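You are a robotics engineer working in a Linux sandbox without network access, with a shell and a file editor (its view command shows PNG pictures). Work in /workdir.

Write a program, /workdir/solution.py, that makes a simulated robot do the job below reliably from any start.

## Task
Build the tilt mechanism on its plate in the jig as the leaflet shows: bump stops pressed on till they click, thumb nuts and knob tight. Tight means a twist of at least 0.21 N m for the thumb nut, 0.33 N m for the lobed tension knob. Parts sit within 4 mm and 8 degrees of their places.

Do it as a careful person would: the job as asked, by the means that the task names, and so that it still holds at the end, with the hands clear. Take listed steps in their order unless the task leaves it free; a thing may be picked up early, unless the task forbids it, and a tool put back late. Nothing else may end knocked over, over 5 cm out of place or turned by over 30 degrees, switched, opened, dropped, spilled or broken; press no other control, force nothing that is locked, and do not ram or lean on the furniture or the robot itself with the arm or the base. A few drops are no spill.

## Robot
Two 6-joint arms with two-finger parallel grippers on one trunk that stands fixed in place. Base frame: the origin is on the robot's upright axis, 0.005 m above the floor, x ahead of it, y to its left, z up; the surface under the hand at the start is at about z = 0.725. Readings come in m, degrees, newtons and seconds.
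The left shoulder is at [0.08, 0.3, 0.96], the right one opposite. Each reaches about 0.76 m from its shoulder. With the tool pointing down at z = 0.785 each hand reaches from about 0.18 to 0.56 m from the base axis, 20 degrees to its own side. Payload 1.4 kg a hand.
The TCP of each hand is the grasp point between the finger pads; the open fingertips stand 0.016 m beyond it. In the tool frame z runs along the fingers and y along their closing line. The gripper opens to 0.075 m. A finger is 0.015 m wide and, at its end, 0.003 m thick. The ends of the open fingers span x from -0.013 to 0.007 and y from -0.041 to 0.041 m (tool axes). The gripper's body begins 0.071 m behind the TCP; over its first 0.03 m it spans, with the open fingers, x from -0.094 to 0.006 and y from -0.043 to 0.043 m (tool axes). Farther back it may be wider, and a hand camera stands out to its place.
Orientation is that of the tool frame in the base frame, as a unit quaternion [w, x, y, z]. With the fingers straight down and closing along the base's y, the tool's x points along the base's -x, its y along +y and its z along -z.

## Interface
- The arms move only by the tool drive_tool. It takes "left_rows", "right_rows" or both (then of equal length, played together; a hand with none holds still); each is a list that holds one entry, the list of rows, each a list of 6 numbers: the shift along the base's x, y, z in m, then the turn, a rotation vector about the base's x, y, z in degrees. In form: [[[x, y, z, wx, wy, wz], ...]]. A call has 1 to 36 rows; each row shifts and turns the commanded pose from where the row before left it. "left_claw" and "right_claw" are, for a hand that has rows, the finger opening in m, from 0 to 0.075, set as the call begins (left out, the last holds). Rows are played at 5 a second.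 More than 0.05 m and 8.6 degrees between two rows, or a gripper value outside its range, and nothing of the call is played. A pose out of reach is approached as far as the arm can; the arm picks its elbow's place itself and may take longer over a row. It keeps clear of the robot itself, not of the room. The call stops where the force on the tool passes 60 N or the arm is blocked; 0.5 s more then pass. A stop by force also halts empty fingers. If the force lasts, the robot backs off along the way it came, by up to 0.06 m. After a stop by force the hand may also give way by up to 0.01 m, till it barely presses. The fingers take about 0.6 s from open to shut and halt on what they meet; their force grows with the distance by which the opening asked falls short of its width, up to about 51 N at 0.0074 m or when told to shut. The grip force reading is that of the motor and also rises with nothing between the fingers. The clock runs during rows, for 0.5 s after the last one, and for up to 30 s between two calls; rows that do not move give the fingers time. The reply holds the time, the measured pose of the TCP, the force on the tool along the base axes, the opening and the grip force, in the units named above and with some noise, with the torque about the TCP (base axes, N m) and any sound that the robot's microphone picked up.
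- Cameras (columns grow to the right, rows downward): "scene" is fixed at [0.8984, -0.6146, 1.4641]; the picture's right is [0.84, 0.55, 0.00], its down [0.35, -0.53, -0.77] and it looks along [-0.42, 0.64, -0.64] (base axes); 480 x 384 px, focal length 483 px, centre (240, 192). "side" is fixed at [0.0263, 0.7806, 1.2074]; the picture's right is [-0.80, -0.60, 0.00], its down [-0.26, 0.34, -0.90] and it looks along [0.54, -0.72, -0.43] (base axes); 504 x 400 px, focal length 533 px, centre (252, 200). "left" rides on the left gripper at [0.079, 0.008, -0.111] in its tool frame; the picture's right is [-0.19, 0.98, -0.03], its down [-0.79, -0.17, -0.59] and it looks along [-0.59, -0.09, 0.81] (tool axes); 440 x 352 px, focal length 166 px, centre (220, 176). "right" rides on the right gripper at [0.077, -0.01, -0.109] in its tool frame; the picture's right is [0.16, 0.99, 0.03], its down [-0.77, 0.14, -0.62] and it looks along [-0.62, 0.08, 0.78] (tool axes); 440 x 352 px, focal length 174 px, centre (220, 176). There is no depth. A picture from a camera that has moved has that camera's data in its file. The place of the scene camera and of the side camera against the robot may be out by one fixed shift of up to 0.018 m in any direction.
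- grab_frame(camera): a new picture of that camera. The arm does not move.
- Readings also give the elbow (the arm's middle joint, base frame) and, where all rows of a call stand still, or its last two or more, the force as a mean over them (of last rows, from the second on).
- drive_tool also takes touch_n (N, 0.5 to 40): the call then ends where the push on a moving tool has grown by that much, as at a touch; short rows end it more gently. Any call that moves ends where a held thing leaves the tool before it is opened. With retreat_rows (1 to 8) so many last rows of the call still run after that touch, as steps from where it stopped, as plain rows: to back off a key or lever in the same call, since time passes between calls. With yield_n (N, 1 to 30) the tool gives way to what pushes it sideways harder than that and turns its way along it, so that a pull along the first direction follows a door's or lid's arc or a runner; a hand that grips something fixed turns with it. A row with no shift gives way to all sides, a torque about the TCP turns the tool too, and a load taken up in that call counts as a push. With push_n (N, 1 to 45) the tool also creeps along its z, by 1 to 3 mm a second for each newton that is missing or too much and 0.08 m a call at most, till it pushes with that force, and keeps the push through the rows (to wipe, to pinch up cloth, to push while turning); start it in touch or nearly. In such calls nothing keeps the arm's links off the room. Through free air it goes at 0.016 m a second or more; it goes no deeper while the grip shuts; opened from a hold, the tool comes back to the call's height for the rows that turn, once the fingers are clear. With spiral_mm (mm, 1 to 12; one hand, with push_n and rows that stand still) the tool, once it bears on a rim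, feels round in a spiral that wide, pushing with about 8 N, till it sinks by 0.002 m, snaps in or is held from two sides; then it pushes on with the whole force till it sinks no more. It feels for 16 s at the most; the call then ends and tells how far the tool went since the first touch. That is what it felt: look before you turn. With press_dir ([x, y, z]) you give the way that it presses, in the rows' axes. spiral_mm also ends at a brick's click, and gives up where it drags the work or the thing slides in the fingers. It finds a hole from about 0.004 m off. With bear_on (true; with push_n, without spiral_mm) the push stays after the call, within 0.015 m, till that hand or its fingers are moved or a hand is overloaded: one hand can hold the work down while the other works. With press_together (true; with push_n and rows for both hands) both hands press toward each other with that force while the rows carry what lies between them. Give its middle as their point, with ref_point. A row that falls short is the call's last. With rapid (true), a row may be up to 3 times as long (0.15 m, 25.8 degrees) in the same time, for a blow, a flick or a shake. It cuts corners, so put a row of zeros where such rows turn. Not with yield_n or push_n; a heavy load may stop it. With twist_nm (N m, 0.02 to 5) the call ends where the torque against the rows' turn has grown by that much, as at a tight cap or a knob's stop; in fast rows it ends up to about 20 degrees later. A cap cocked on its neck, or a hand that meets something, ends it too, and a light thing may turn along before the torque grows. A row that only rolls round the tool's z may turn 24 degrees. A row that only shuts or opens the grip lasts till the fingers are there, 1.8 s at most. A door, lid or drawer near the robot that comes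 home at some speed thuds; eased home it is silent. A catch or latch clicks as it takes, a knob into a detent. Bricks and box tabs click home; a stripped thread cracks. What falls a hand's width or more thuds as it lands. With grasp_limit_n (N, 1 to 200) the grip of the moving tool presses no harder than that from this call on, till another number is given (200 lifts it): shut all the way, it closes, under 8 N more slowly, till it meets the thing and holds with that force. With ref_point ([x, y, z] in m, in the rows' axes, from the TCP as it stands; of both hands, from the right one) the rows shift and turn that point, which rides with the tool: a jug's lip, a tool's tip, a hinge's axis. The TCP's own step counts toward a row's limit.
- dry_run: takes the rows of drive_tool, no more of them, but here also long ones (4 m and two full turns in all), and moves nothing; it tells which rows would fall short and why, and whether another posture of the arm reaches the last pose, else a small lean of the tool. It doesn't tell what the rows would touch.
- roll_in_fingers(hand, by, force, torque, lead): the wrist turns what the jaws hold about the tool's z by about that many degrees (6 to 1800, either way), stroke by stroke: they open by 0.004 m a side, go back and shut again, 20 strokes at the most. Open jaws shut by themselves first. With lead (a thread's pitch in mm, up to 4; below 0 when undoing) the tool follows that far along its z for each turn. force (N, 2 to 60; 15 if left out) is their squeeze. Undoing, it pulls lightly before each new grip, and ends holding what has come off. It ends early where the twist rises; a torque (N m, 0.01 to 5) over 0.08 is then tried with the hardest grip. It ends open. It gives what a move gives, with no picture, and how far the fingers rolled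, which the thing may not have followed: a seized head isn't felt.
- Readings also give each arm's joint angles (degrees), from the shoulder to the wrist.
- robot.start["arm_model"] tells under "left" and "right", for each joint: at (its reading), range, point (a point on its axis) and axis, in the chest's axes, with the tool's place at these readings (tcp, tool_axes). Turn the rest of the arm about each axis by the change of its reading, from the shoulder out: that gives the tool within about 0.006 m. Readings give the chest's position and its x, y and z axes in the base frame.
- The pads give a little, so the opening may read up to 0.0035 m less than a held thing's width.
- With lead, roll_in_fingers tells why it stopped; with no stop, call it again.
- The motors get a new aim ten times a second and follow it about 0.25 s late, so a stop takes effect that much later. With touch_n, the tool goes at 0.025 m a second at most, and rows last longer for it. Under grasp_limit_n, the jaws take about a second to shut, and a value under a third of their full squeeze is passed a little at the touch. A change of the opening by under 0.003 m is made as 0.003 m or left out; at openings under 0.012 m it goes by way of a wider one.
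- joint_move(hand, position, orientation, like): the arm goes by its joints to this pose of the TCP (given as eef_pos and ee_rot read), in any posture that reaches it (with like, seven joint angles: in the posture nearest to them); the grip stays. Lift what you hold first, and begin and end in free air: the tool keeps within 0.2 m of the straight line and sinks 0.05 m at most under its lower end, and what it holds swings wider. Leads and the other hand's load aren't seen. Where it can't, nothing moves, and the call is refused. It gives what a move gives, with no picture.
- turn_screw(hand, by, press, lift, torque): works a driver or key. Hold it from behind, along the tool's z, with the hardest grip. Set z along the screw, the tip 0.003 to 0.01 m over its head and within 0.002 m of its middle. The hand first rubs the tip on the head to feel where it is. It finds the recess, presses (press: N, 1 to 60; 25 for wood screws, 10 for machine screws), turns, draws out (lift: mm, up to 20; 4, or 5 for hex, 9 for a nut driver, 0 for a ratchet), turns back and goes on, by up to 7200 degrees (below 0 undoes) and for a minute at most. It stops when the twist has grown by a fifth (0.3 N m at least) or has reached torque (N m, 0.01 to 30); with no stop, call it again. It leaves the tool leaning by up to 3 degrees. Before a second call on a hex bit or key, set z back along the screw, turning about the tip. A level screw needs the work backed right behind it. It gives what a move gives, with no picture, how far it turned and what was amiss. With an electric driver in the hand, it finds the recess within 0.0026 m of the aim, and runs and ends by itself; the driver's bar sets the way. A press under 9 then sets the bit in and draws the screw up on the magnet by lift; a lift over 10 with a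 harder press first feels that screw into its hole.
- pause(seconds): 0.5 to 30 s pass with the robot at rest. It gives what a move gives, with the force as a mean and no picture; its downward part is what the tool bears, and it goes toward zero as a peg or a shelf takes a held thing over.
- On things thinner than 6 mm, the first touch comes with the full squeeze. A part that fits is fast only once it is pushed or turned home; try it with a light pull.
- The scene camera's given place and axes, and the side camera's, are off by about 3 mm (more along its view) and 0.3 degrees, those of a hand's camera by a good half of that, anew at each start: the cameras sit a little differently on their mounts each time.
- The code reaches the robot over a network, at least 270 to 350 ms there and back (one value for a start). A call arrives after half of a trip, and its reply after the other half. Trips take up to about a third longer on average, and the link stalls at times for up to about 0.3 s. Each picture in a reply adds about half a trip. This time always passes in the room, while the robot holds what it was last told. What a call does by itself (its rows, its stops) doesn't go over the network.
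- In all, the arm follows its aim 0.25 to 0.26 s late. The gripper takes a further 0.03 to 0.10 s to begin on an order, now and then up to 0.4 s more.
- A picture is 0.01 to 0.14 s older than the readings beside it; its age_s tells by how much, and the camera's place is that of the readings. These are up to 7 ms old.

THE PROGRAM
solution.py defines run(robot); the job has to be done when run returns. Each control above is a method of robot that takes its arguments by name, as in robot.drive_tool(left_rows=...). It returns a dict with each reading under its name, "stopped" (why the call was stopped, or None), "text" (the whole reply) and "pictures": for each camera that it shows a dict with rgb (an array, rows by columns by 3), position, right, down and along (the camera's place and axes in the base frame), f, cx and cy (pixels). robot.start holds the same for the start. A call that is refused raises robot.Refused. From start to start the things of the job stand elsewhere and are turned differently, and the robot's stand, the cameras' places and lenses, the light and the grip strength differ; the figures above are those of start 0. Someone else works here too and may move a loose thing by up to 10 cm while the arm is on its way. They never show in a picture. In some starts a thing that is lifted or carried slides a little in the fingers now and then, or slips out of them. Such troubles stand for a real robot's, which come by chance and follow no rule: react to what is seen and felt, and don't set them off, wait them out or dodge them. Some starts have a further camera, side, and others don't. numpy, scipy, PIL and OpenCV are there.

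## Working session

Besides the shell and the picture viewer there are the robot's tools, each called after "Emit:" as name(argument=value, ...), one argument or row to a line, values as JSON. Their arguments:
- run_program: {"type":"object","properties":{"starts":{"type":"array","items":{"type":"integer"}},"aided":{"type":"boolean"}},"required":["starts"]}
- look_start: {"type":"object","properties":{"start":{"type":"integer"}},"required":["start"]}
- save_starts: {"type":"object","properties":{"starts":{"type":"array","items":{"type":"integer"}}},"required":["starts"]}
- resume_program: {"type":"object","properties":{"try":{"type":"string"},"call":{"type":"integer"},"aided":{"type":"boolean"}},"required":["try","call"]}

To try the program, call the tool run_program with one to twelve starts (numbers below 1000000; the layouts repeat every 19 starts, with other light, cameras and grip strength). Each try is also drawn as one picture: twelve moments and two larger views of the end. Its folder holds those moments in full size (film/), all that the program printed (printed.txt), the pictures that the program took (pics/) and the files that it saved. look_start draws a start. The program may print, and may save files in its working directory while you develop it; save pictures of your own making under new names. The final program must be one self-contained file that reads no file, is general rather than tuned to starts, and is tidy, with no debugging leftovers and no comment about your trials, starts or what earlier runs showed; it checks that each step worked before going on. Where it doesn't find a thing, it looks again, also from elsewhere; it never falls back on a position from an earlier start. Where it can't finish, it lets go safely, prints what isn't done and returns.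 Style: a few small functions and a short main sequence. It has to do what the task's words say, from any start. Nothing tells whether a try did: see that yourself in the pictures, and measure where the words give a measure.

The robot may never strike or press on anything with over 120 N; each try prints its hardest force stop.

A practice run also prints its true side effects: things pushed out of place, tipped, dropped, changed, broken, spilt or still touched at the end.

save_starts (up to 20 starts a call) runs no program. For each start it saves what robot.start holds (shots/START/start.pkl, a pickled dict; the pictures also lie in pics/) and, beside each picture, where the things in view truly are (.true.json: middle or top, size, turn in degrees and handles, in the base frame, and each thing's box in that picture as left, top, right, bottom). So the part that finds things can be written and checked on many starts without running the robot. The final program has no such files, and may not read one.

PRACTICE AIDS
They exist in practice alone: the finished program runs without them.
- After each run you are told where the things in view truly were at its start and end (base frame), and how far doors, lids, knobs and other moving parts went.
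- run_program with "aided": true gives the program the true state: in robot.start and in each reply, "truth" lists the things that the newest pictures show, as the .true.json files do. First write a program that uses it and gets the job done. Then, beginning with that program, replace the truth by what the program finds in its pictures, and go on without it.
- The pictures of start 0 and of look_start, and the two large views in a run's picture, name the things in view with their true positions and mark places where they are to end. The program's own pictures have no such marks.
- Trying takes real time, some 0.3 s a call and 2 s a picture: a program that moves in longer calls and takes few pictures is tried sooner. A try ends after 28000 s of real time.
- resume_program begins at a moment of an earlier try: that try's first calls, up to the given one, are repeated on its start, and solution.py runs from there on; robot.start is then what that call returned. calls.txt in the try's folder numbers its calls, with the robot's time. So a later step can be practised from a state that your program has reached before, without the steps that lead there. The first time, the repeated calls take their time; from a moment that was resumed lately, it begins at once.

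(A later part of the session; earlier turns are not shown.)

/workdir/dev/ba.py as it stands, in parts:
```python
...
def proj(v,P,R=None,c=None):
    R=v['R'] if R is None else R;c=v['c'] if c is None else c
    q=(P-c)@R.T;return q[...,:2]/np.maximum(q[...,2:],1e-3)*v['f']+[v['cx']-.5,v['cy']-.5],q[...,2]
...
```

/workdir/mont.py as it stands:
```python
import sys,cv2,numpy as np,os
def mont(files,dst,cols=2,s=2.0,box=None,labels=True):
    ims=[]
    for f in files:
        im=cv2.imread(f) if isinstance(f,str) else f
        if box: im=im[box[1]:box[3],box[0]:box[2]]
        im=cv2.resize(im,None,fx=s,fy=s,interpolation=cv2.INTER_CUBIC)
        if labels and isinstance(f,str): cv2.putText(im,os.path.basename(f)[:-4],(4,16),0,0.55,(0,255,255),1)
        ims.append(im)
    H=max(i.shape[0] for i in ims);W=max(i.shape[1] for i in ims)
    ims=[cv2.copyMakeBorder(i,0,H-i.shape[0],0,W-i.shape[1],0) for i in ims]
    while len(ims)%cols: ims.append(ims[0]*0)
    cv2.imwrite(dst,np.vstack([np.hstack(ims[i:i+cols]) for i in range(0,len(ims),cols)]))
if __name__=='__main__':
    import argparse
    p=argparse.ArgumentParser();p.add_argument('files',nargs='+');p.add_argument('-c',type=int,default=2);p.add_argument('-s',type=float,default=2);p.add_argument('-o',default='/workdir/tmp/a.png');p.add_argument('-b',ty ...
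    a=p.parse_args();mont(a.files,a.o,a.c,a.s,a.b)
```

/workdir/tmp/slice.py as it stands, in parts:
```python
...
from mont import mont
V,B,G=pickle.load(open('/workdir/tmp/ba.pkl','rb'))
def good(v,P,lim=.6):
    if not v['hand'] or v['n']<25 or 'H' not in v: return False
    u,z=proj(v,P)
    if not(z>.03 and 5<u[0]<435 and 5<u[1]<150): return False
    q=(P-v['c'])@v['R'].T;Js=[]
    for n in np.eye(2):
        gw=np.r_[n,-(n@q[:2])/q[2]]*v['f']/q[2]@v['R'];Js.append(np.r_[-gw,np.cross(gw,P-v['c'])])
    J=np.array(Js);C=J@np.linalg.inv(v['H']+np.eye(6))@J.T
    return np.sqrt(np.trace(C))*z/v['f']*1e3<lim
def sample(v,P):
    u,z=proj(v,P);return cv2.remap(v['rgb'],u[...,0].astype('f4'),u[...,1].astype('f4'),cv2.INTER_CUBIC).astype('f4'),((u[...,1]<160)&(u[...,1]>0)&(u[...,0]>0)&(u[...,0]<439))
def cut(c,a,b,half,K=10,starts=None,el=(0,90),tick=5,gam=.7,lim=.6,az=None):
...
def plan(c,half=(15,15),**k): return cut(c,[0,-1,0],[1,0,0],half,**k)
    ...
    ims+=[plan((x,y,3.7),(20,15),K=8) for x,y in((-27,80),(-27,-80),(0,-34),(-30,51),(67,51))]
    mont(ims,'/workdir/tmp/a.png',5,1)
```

Emit:
run_program(
  starts=[2,4,5],
)

```text
start 2: the program ran to its end; ended at 76 s after 54 calls; force stops 0; side effects: none; picture: runs/008_start2/film.png
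truly, at the start (base frame, m): saddle bush middle [0.415, -0.102, 0.761], turned -108.0 degrees; saddle bush middle [0.594, 0.381, 0.761], turned 106.0 degrees; pivot pin middle [0.441, 0.36, 0.769], turned 95.0 degrees; small spring middle [0.492, 0.25, 0.758], turned -90.0 degrees; height lever rod middle [0.503, 0.424, 0.769], turned -85.0 degrees; spacer sleeve middle [0.642, 0.345, 0.765], turned 101.0 degrees; spacer sleeve middle [0.436, 0.218, 0.765], turned -143.0 degrees; spacer sleeve middle [0.621, 0.255, 0.765], turned 67.0 degrees; spacer sleeve middle [0.639, 0.065, 0.765], turned -145.0 degrees; mechanism cover middle [0.527, -0.216, 0.777], turned 89.0 degrees; tension spring middle [0.645, 0.002, 0.77], turned -180.0 degrees; thrust disc middle [0.617, -0.153, 0.76], turned -85.0 degrees; bump stop middle [0.398, 0.038, 0.758], turned 98.0 degrees; bump stop middle [0.441, 0.271, 0.758], turned 25.0 degrees; thumb nut middle [0.625, -0.244, 0.757], turned -23.0 degrees; thumb nut middle [0.396, -0.154, 0.745], turned 55.0 degrees
truly, at the end (base frame, m): saddle bush middle [0.415, -0.102, 0.761], turned -108.0 degrees; saddle bush middle [0.594, 0.381, 0.761], turned 106.0 degrees; pivot pin middle [0.441, 0.36, 0.769], turned 95.0 degrees; small spring middle [0.492, 0.25, 0.758], turned -90.0 degrees; height lever rod middle [0.503, 0.424, 0.769], turned -85.0 degrees; spacer sleeve middle [0.642, 0.345, 0.765], turned 101.0 degrees; spacer sleeve middle [0.436, 0.218, 0.765], turned -143.0 degrees; spacer sleeve middle [0.621, 0.255, 0.765], turned 67.0 degrees; spacer sleeve middle [0.639, 0.065, 0.765], turned -145.0 degrees; mechanism cover middle [0.527, -0.216, 0.777], turned 89.0 degrees; tension spring middle [0.645, 0.002, 0.77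], turned -180.0 degrees; thrust disc middle [0.617, -0.153, 0.76], turned -85.0 degrees; bump stop middle [0.398, 0.038, 0.758], turned 98.0 degrees; bump stop middle [0.441, 0.271, 0.758], turned 25.0 degrees; thumb nut middle [0.625, -0.244, 0.757], turned -23.0 degrees; thumb nut middle [0.396, -0.154, 0.745], turned 55.0 degrees

start 4: the program ran to its end; ended at 139 s after 79 calls; force stops 0; side effects: none; picture: runs/008_start4/film.png
truly, at the start (base frame, m): saddle bush middle [0.427, 0.203, 0.752], turned 29.0 degrees; saddle bush middle [0.403, 0.155, 0.752], turned -93.0 degrees; pivot pin middle [0.471, 0.299, 0.76], turned -90.0 degrees; small spring middle [0.407, 0.086, 0.749], turned 146.0 degrees; height lever rod middle [0.536, 0.356, 0.76], turned -90.0 degrees; spacer sleeve middle [0.377, 0.238, 0.745], turned 29.0 degrees; spacer sleeve middle [0.531, 0.187, 0.756], turned -46.0 degrees; spacer sleeve middle [0.66, 0.183, 0.756], turned 113.0 degrees; spacer sleeve middle [0.621, -0.055, 0.756], turned 167.0 degrees; mechanism cover middle [0.494, -0.239, 0.768], turned 96.0 degrees; tension spring middle [0.646, 0.08, 0.761], turned -90.0 degrees; thrust disc middle [0.598, -0.219, 0.751], turned -90.0 degrees; bump stop middle [0.442, 0.152, 0.749], turned 155.0 degrees; bump stop middle [0.628, 0.268, 0.749], turned 146.0 degrees; thumb nut middle [0.399, -0.161, 0.748], turned 67.0 degrees; thumb nut middle [0.384, -0.032, 0.739], turned -150.0 degrees
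truly, at the end (base frame, m): saddle bush middle [0.427, 0.203, 0.752], turned 29.0 degrees; saddle bush middle [0.403, 0.155, 0.752], turned -93.0 degrees; pivot pin middle [0.471, 0.299, 0.76], turned -90.0 degrees; small spring middle [0.407, 0.086, 0.749], turned 146.0 degrees; height lever rod middle [0.536, 0.356, 0.76], turned -90.0 degrees; spacer sleeve middle [0.377, 0.238, 0.745], turned 29.0 degrees; spacer sleeve middle [0.531, 0.187, 0.756], turned -46.0 degrees; spacer sleeve middle [0.66, 0.183, 0.756], turned 113.0 degrees; spacer sleeve middle [0.621, -0.055, 0.756], turned 167.0 degrees; mechanism cover middle [0.494, -0.239, 0.768], turned 96.0 degrees; tension spring middle [0.646, 0.08, 0.761], turned -90.0 degrees; thrust disc middle [0.598, -0.219, 0.751], turned -90.0 degrees; bump stop middle [0.442, 0.152, 0.749], turned 155.0 degrees; bump stop middle [0.628, 0.268, 0.749], turned 146.0 degrees; thumb nut middle [0.399, -0.161, 0.748], turned 67.0 degrees; thumb nut middle [0.384, -0.032, 0.739], turned -150.0 degrees

start 5: the program ran to its end; ended at 140 s after 79 calls; force stops 0; side effects: none; picture: runs/008_start5/film.png
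truly, at the start (base frame, m): saddle bush middle [0.606, 0.326, 0.753], turned 104.0 degrees; saddle bush middle [0.457, 0.221, 0.753], turned 92.0 degrees; pivot pin middle [0.448, 0.343, 0.76], turned -88.0 degrees; small spring middle [0.402, 0.261, 0.749], turned -111.0 degrees; height lever rod middle [0.513, 0.403, 0.76], turned -88.0 degrees; spacer sleeve middle [0.635, 0.316, 0.756], turned 75.0 degrees; spacer sleeve middle [0.366, 0.153, 0.745], turned 7.0 degrees; spacer sleeve middle [0.656, -0.004, 0.756], turned 110.0 degrees; spacer sleeve middle [0.566, -0.125, 0.756], turned -102.0 degrees; mechanism cover middle [0.497, -0.231, 0.768], turned 124.0 degrees; tension spring middle [0.651, -0.089, 0.761], turned -152.0 degrees; thrust disc middle [0.6, -0.18, 0.752], turned -88.0 degrees; bump stop middle [0.399, 0.214, 0.75], turned 174.0 degrees; bump stop middle [0.392, 0.178, 0.75], turned -128.0 degrees; thumb nut middle [0.387, 0.094, 0.748], turned 57.0 degrees; thumb nut middle [0.372, -0.166, 0.736], turned 87.0 degrees
truly, at the end (base frame, m): saddle bush middle [0.606, 0.326, 0.753], turned 104.0 degrees; saddle bush middle [0.457, 0.221, 0.753], turned 92.0 degrees; pivot pin middle [0.448, 0.343, 0.76], turned -88.0 degrees; small spring middle [0.402, 0.261, 0.749], turned -111.0 degrees; height lever rod middle [0.513, 0.403, 0.76], turned -88.0 degrees; spacer sleeve middle [0.635, 0.316, 0.756], turned 75.0 degrees; spacer sleeve middle [0.366, 0.153, 0.745], turned 7.0 degrees; spacer sleeve middle [0.656, -0.004, 0.756], turned 110.0 degrees; spacer sleeve middle [0.566, -0.125, 0.756], turned -102.0 degrees; mechanism cover middle [0.497, -0.231, 0.768], turned 124.0 degrees; tension spring middle [0.651, -0.089, 0.761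], turned -152.0 degrees; thrust disc middle [0.6, -0.18, 0.752], turned -88.0 degrees; bump stop middle [0.399, 0.214, 0.75], turned 174.0 degrees; bump stop middle [0.392, 0.178, 0.75], turned -128.0 degrees; thumb nut middle [0.387, 0.094, 0.748], turned 57.0 degrees; thumb nut middle [0.372, -0.166, 0.736], turned 87.0 degrees
```

```bash
cd /workdir && cat runs/008_start2/log.txt runs/008_start4/log.txt runs/008_start5/log.txt | sed 's/  */ /g'
```

```text
pause [-0. -0.05 0.02 -0.08 -0.04 -0. ]
pause [-0. -0.05 0.02 -0.08 -0.04 -0. ]
pause [-0. -0.05 0.02 -0.08 -0.04 -0. ]
pause [-0. -0.05 0.02 -0.08 -0.04 -0. ]
step 0.12 [0.02 0.02 0.05 0.04 0.04 0.02]
step 0.24 [0.11 0.24 0.28 0.17 0.1 0.59]
step 0.36 [0.25 0.4 0.4 0.4 0.38 0.61]
step 0.48 [0.31 0.58 0.74 0.5 0.33 0.78]
step 0.60 [0.51 0.54 0.92 0.51 0.61 0.87]
step 0.72 [0.67 0.62 1.41 0.45 0.88 1.16]
step 0.84 [0.88 0.63 1.52 0.45 0.91 1.26]
step 0.96 [0.92 1.07 1.04 1.07 0.96 1.33]
step 0.84 [0.93 1.06 0.69 1.21 0.89 1.31]
step 0.72 [0.8 0.9 1.15 0.45 0.88 1.32]
step 0.60 [0.95 0.91 0.98 0.6 0.87 1.33]
step 0.48 [0.75 0.78 1.07 0.06 0.82 1.23]
step 0.36 [0.56 0.81 0.21 0.69 0.65 1.03]
step 0.24 [ 0.32 0.9 -0.25 0.88 0.48 0.83]
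step 0.12 [0.24 0.57 0.25 0.24 0.45 0.86]
step 0.00 [0.22 0.38 0. 0.09 0.39 0.72]
step -0.12 [-0.09 0.37 -0.05 0.12 0.14 0.52]
step -0.24 [-0.03 0.29 -0.05 -0.06 0.18 0.11]
step -0.36 [-0.19 0.07 0.12 -0.52 -0.11 -0.05]
step -0.48 [-0.34 0.29 -0.52 -0.2 -0.14 -0.2 ]
step -0.60 [-0.33 -0.11 -0.6 -0.55 -0.17 -0.19]
step -0.72 [-0.58 -0.36 -0.35 -0.92 -0.54 -0.43]
step -0.84 [-0.62 -0.45 -0.73 -0.7 -0.51 -0.47]
step -0.96 [-0.68 -0.68 -0.85 -0.93 -0.58 -0.52]
step -0.84 [-0.5 -0.71 -0.36 -1.07 -0.47 -0.59]
step -0.72 [-0.48 -0.58 -0.67 -0.74 -0.54 -0.58]
step -0.60 [-0.44 -0.3 -0.68 -0.18 -0.5 -0.18]
step -0.48 [-0.44 -0.38 -0.27 -0.62 -0.54 -0.18]
step -0.36 [-0.47 -0.52 0.09 -0.55 -0.32 -0.11]
step -0.24 [-0.38 -0.15 0.04 -0.14 -0.33 -0.13]
step -0.12 [-0.32 -0.16 0.33 -0.32 -0.29 -0.06]
step 0.00 [-0.01 -0.1 0.59 -0.39 0.04 0.24]
ramp 0.30 [-0.06 0.07 1.46 -0.26 0.16 0.42]
ramp 0.60 [0.39 0.54 0.9 0.56 0.5 0.76]
ramp 0.90 [0.79 0.64 1.89 0.17 0.94 1.17]
ramp 1.20 [1.1 1.19 1.73 0.93 1.15 1.41]
ramp 0.90 [1.01 1.14 1.09 1.06 0.99 1.28]
ramp 0.60 [0.83 1.03 0.81 0.72 1.02 1.21]
ramp 0.30 [0.44 0.77 0.56 0.49 0.69 0.92]
ramp 0.00 [ 0.15 0.36 0.32 -0.17 0.28 0.76]
ramp -0.30 [-0.09 0.22 -0.16 -0.1 0.11 -0.09]
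ramp -0.60 [-0.28 -0.04 -0.63 -0.38 -0.1 -0.27]
ramp -0.90 [-0.63 -0.35 -1.25 -0.53 -0.47 -0.59]
ramp -1.20 [-1. -0.63 -1.11 -0.94 -0.67 -0.84]
ramp -0.90 [-0.84 -0.81 -0.4 -1.21 -0.7 -0.57]
ramp -0.60 [-0.65 -0.86 0. -0.92 -0.47 -0.5 ]
ramp -0.30 [-0.49 -0.21 -0.31 -0.09 -0.33 -0.34]
ramp 0.00 [-0.03 -0.12 0.38 -0.07 0.18 0.33]
plain mean [-0.08 0.4 -0.56 0.51 -0.18 0.14 -0.01 0.05 -0.32] sd [0.15 0.2 0.15 0.21 0.16 0.14 0.81 0.96 0.85]
side mean [-0.28 0.08 -0.46 0.55 -0.43 -0.04 -0.56 -0.5 1.54] sd [0.05 0.15 0.3 0.22 0.09 0.08 0.29 0.43 0.32]
sideslow mean [-0.34 0.28 -0.83 0.84 -0.49 -0.26 -0.63 -1.02 1.74] sd [0.07 0.15 0.22 0.2 0.1 0.15 0.35 0.32 0.34]
dither mean [-0.2 0.65 -0.97 1. -0.21 0.02 -0.84 -0.4 -0.09] sd [0.04 0.15 0.27 0.19 0.08 0.11 0.52 0.29 0.39]
dither2 mean [-0.18 0.7 -1.09 1.03 -0.16 -0.03 -0.58 -0.66 -0. ] sd [0.08 0.08 0.21 0.13 0.13 0.05 0.52 0.33 0.73]
descend 2 mean [-0.2 0.42 -1.12 1.09 -0.13 0.06 -0.42 -0.92 2.02] sd [0.1 0.19 0.29 0.17 0.16 0.2 0.73 0.59 0.96]
descend 6 mean [-0.13 0.44 -1.24 1.21 -0.03 0.13 -0.21 -0.73 2.39] sd [0.09 0.12 0.17 0.14 0.16 0.09 0.53 0.47 0.72]
plain mean [ 0.03 0.45 -0.36 0.39 -0.02 0.38 -0.17 0.78 -1.46] sd [0.1 0.24 0.25 0.27 0.21 0.18 0.79 0.59 0.87]
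side mean [-0.28 0.14 -0.78 0.64 -0.23 0.1 0.06 -1.49 2.37] sd [0.09 0.18 0.35 0.27 0.16 0.17 0.37 0.6 0.6 ]
sideslow mean [-0.32 0.11 -0.69 0.59 -0.27 0.05 -0.23 -1.55 2.2 ] sd [0.14 0.16 0.23 0.19 0.18 0.16 0.4 0.61 0.57]
dither mean [-0.13 0.5 -0.84 0.76 -0.07 0.27 -0.16 -0.53 0.25] sd [0.08 0.1 0.21 0.16 0.13 0.09 0.43 0.61 0.87]
dither2 mean [-0.12 0.61 -0.87 0.72 0.05 0.27 -0.15 -0.84 -0.37] sd [0.09 0.12 0.23 0.13 0.14 0.07 0.59 0.61 1.06]
descend 2 mean [-0.14 0.53 -1.25 1.01 -0.06 0.35 0.54 -0.97 1.69] sd [0.11 0.3 0.56 0.29 0.13 0.13 1.02 0.87 1.38]
descend 6 mean [-0.23 0.56 -1.26 1.14 -0.09 0.2 -0.28 -1.28 1.62] sd [0.12 0.16 0.26 0.19 0.12 0.17 0.42 0.85 1.06]
```

```bash
cd /workdir && export OMP_NUM_THREADS=1
sed -i "s|^def good|for v in V: v['c']=v['c']/.9583\ndef good|" tmp/slice.py && cat > tmp/s4.py <<'E'
import sys;sys.path.insert(0,'/workdir/tmp')
from slice import *
a=plan((25,335,19),(60,110),K=4,el=(50,90),tick=10,lim=1.2)
b=plan((25,335,0),(60,110),K=4,el=(50,90),tick=10,lim=1.2)
c=cut((20,357,19),[1,0,0],[0,0,1],(110,25),K=4,el=(10,50),tick=10,lim=1.2)
d=cut((20,297,19),[1,0,0],[0,0,1],(110,25),K=4,el=(10,50),tick=10,lim=1.2)
e=np.vstack([c,d]);mont([a,b,e],'/workdir/tmp/b.png',3,1)
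im=cv2.imread('/workdir/tmp/b.png');im=np.hstack([a,b,im[:,2*e.shape[1]:]]);cv2.imwrite('/workdir/tmp/a.png',im)
E
python tmp/s4.py; python mont.py runs/006_start3/pics/00[4-9]_left.png runs/006_start3/pics/01[0-3]_left.png -c 3 -s 1.4 -b 0 0 440 200 -o tmp/b.png
```

```text
(no output)
```

View /workdir/tmp/a.png

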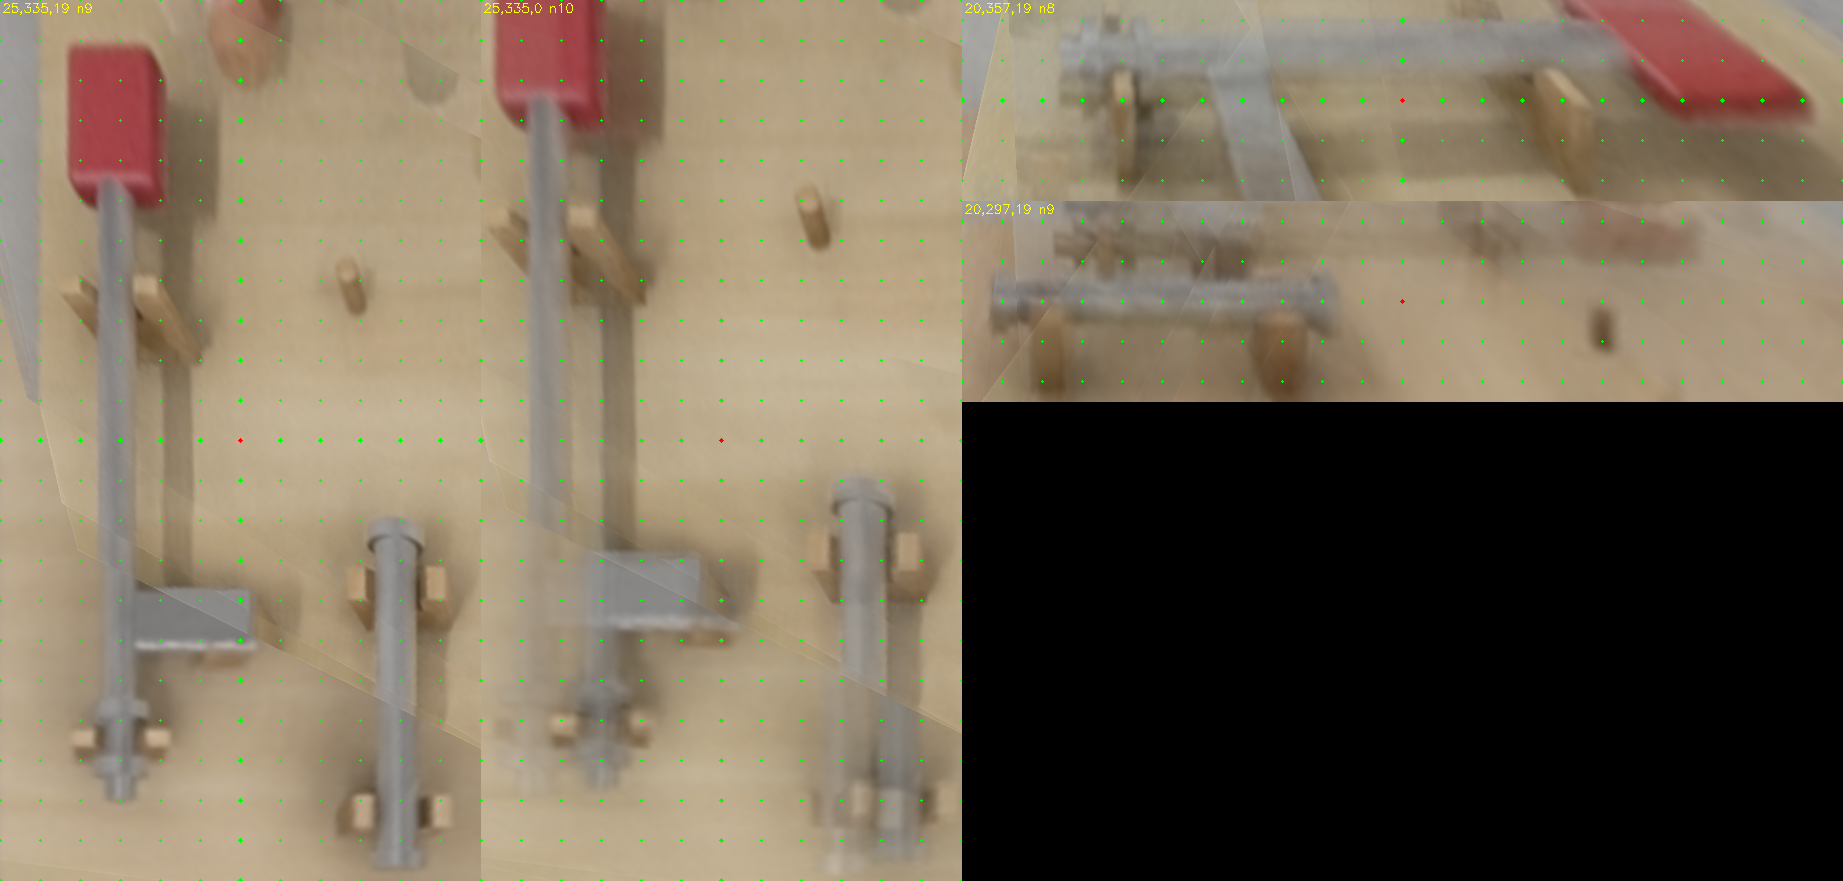

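View /workdir/tmp/b.png

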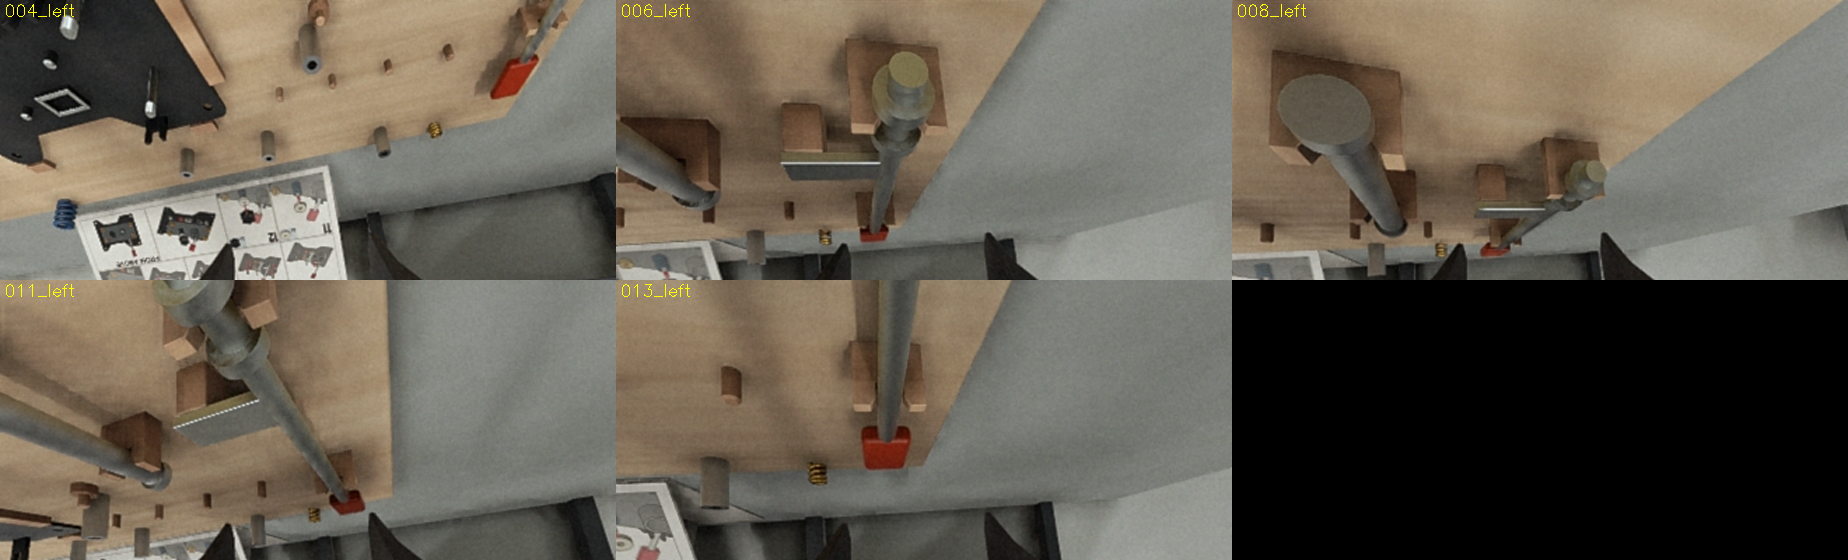

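```bash
cd /workdir && export OMP_NUM_THREADS=1 && cat > tmp/s5.py <<'E'
import sys;sys.path.insert(0,'/workdir/tmp')
from slice import *
def ortho(z,starts,K=2.3,box=(-130,190,-410,410),med=True):
    xs=np.arange(box[1],box[0],-1/K);ys=np.arange(box[3],box[2],-1/K);P=np.stack(np.broadcast_arrays(xs[:,None],ys[None],z*1.),-1)*1e-3;out=[]
    for st in starts:
        acc=0;ws=1e-30
        for v in V:
            if v['start']!=st or not v['hand'] or v['n']<40 or '006_' in v['file']: continue
            im,m=sample(v,P);d=v['c']-P;D=np.linalg.norm(d,axis=-1);w=m*(proj(v,P)[1]>.03)*(d[...,2]/D)**24/D**4;acc=acc+im*w[...,None];ws=ws+w
        out.append(acc/ws[...,None])
    im=np.median(out,0).clip(0,255).astype('u1')[...,::-1].copy()
    for x in range(-400,401,20):
        for y in range(-400,401,20): cv2.circle(im,(int((box[3]-y)*K),int((box[1]-x)*K)),2 if x%100==0 and y%100==0 else 1,(0,255,0) if x%100 or y%100 else (0,0,255),-1)
    return im
if __name__=='__main__':
    cv2.imwrite('/workdir/tmp/a.png',np.vstack([ortho(6,(0,3,7,9,13,16)),ortho(20,(3,))]))
E
python tmp/s5.py
```

```text
(no output)
```

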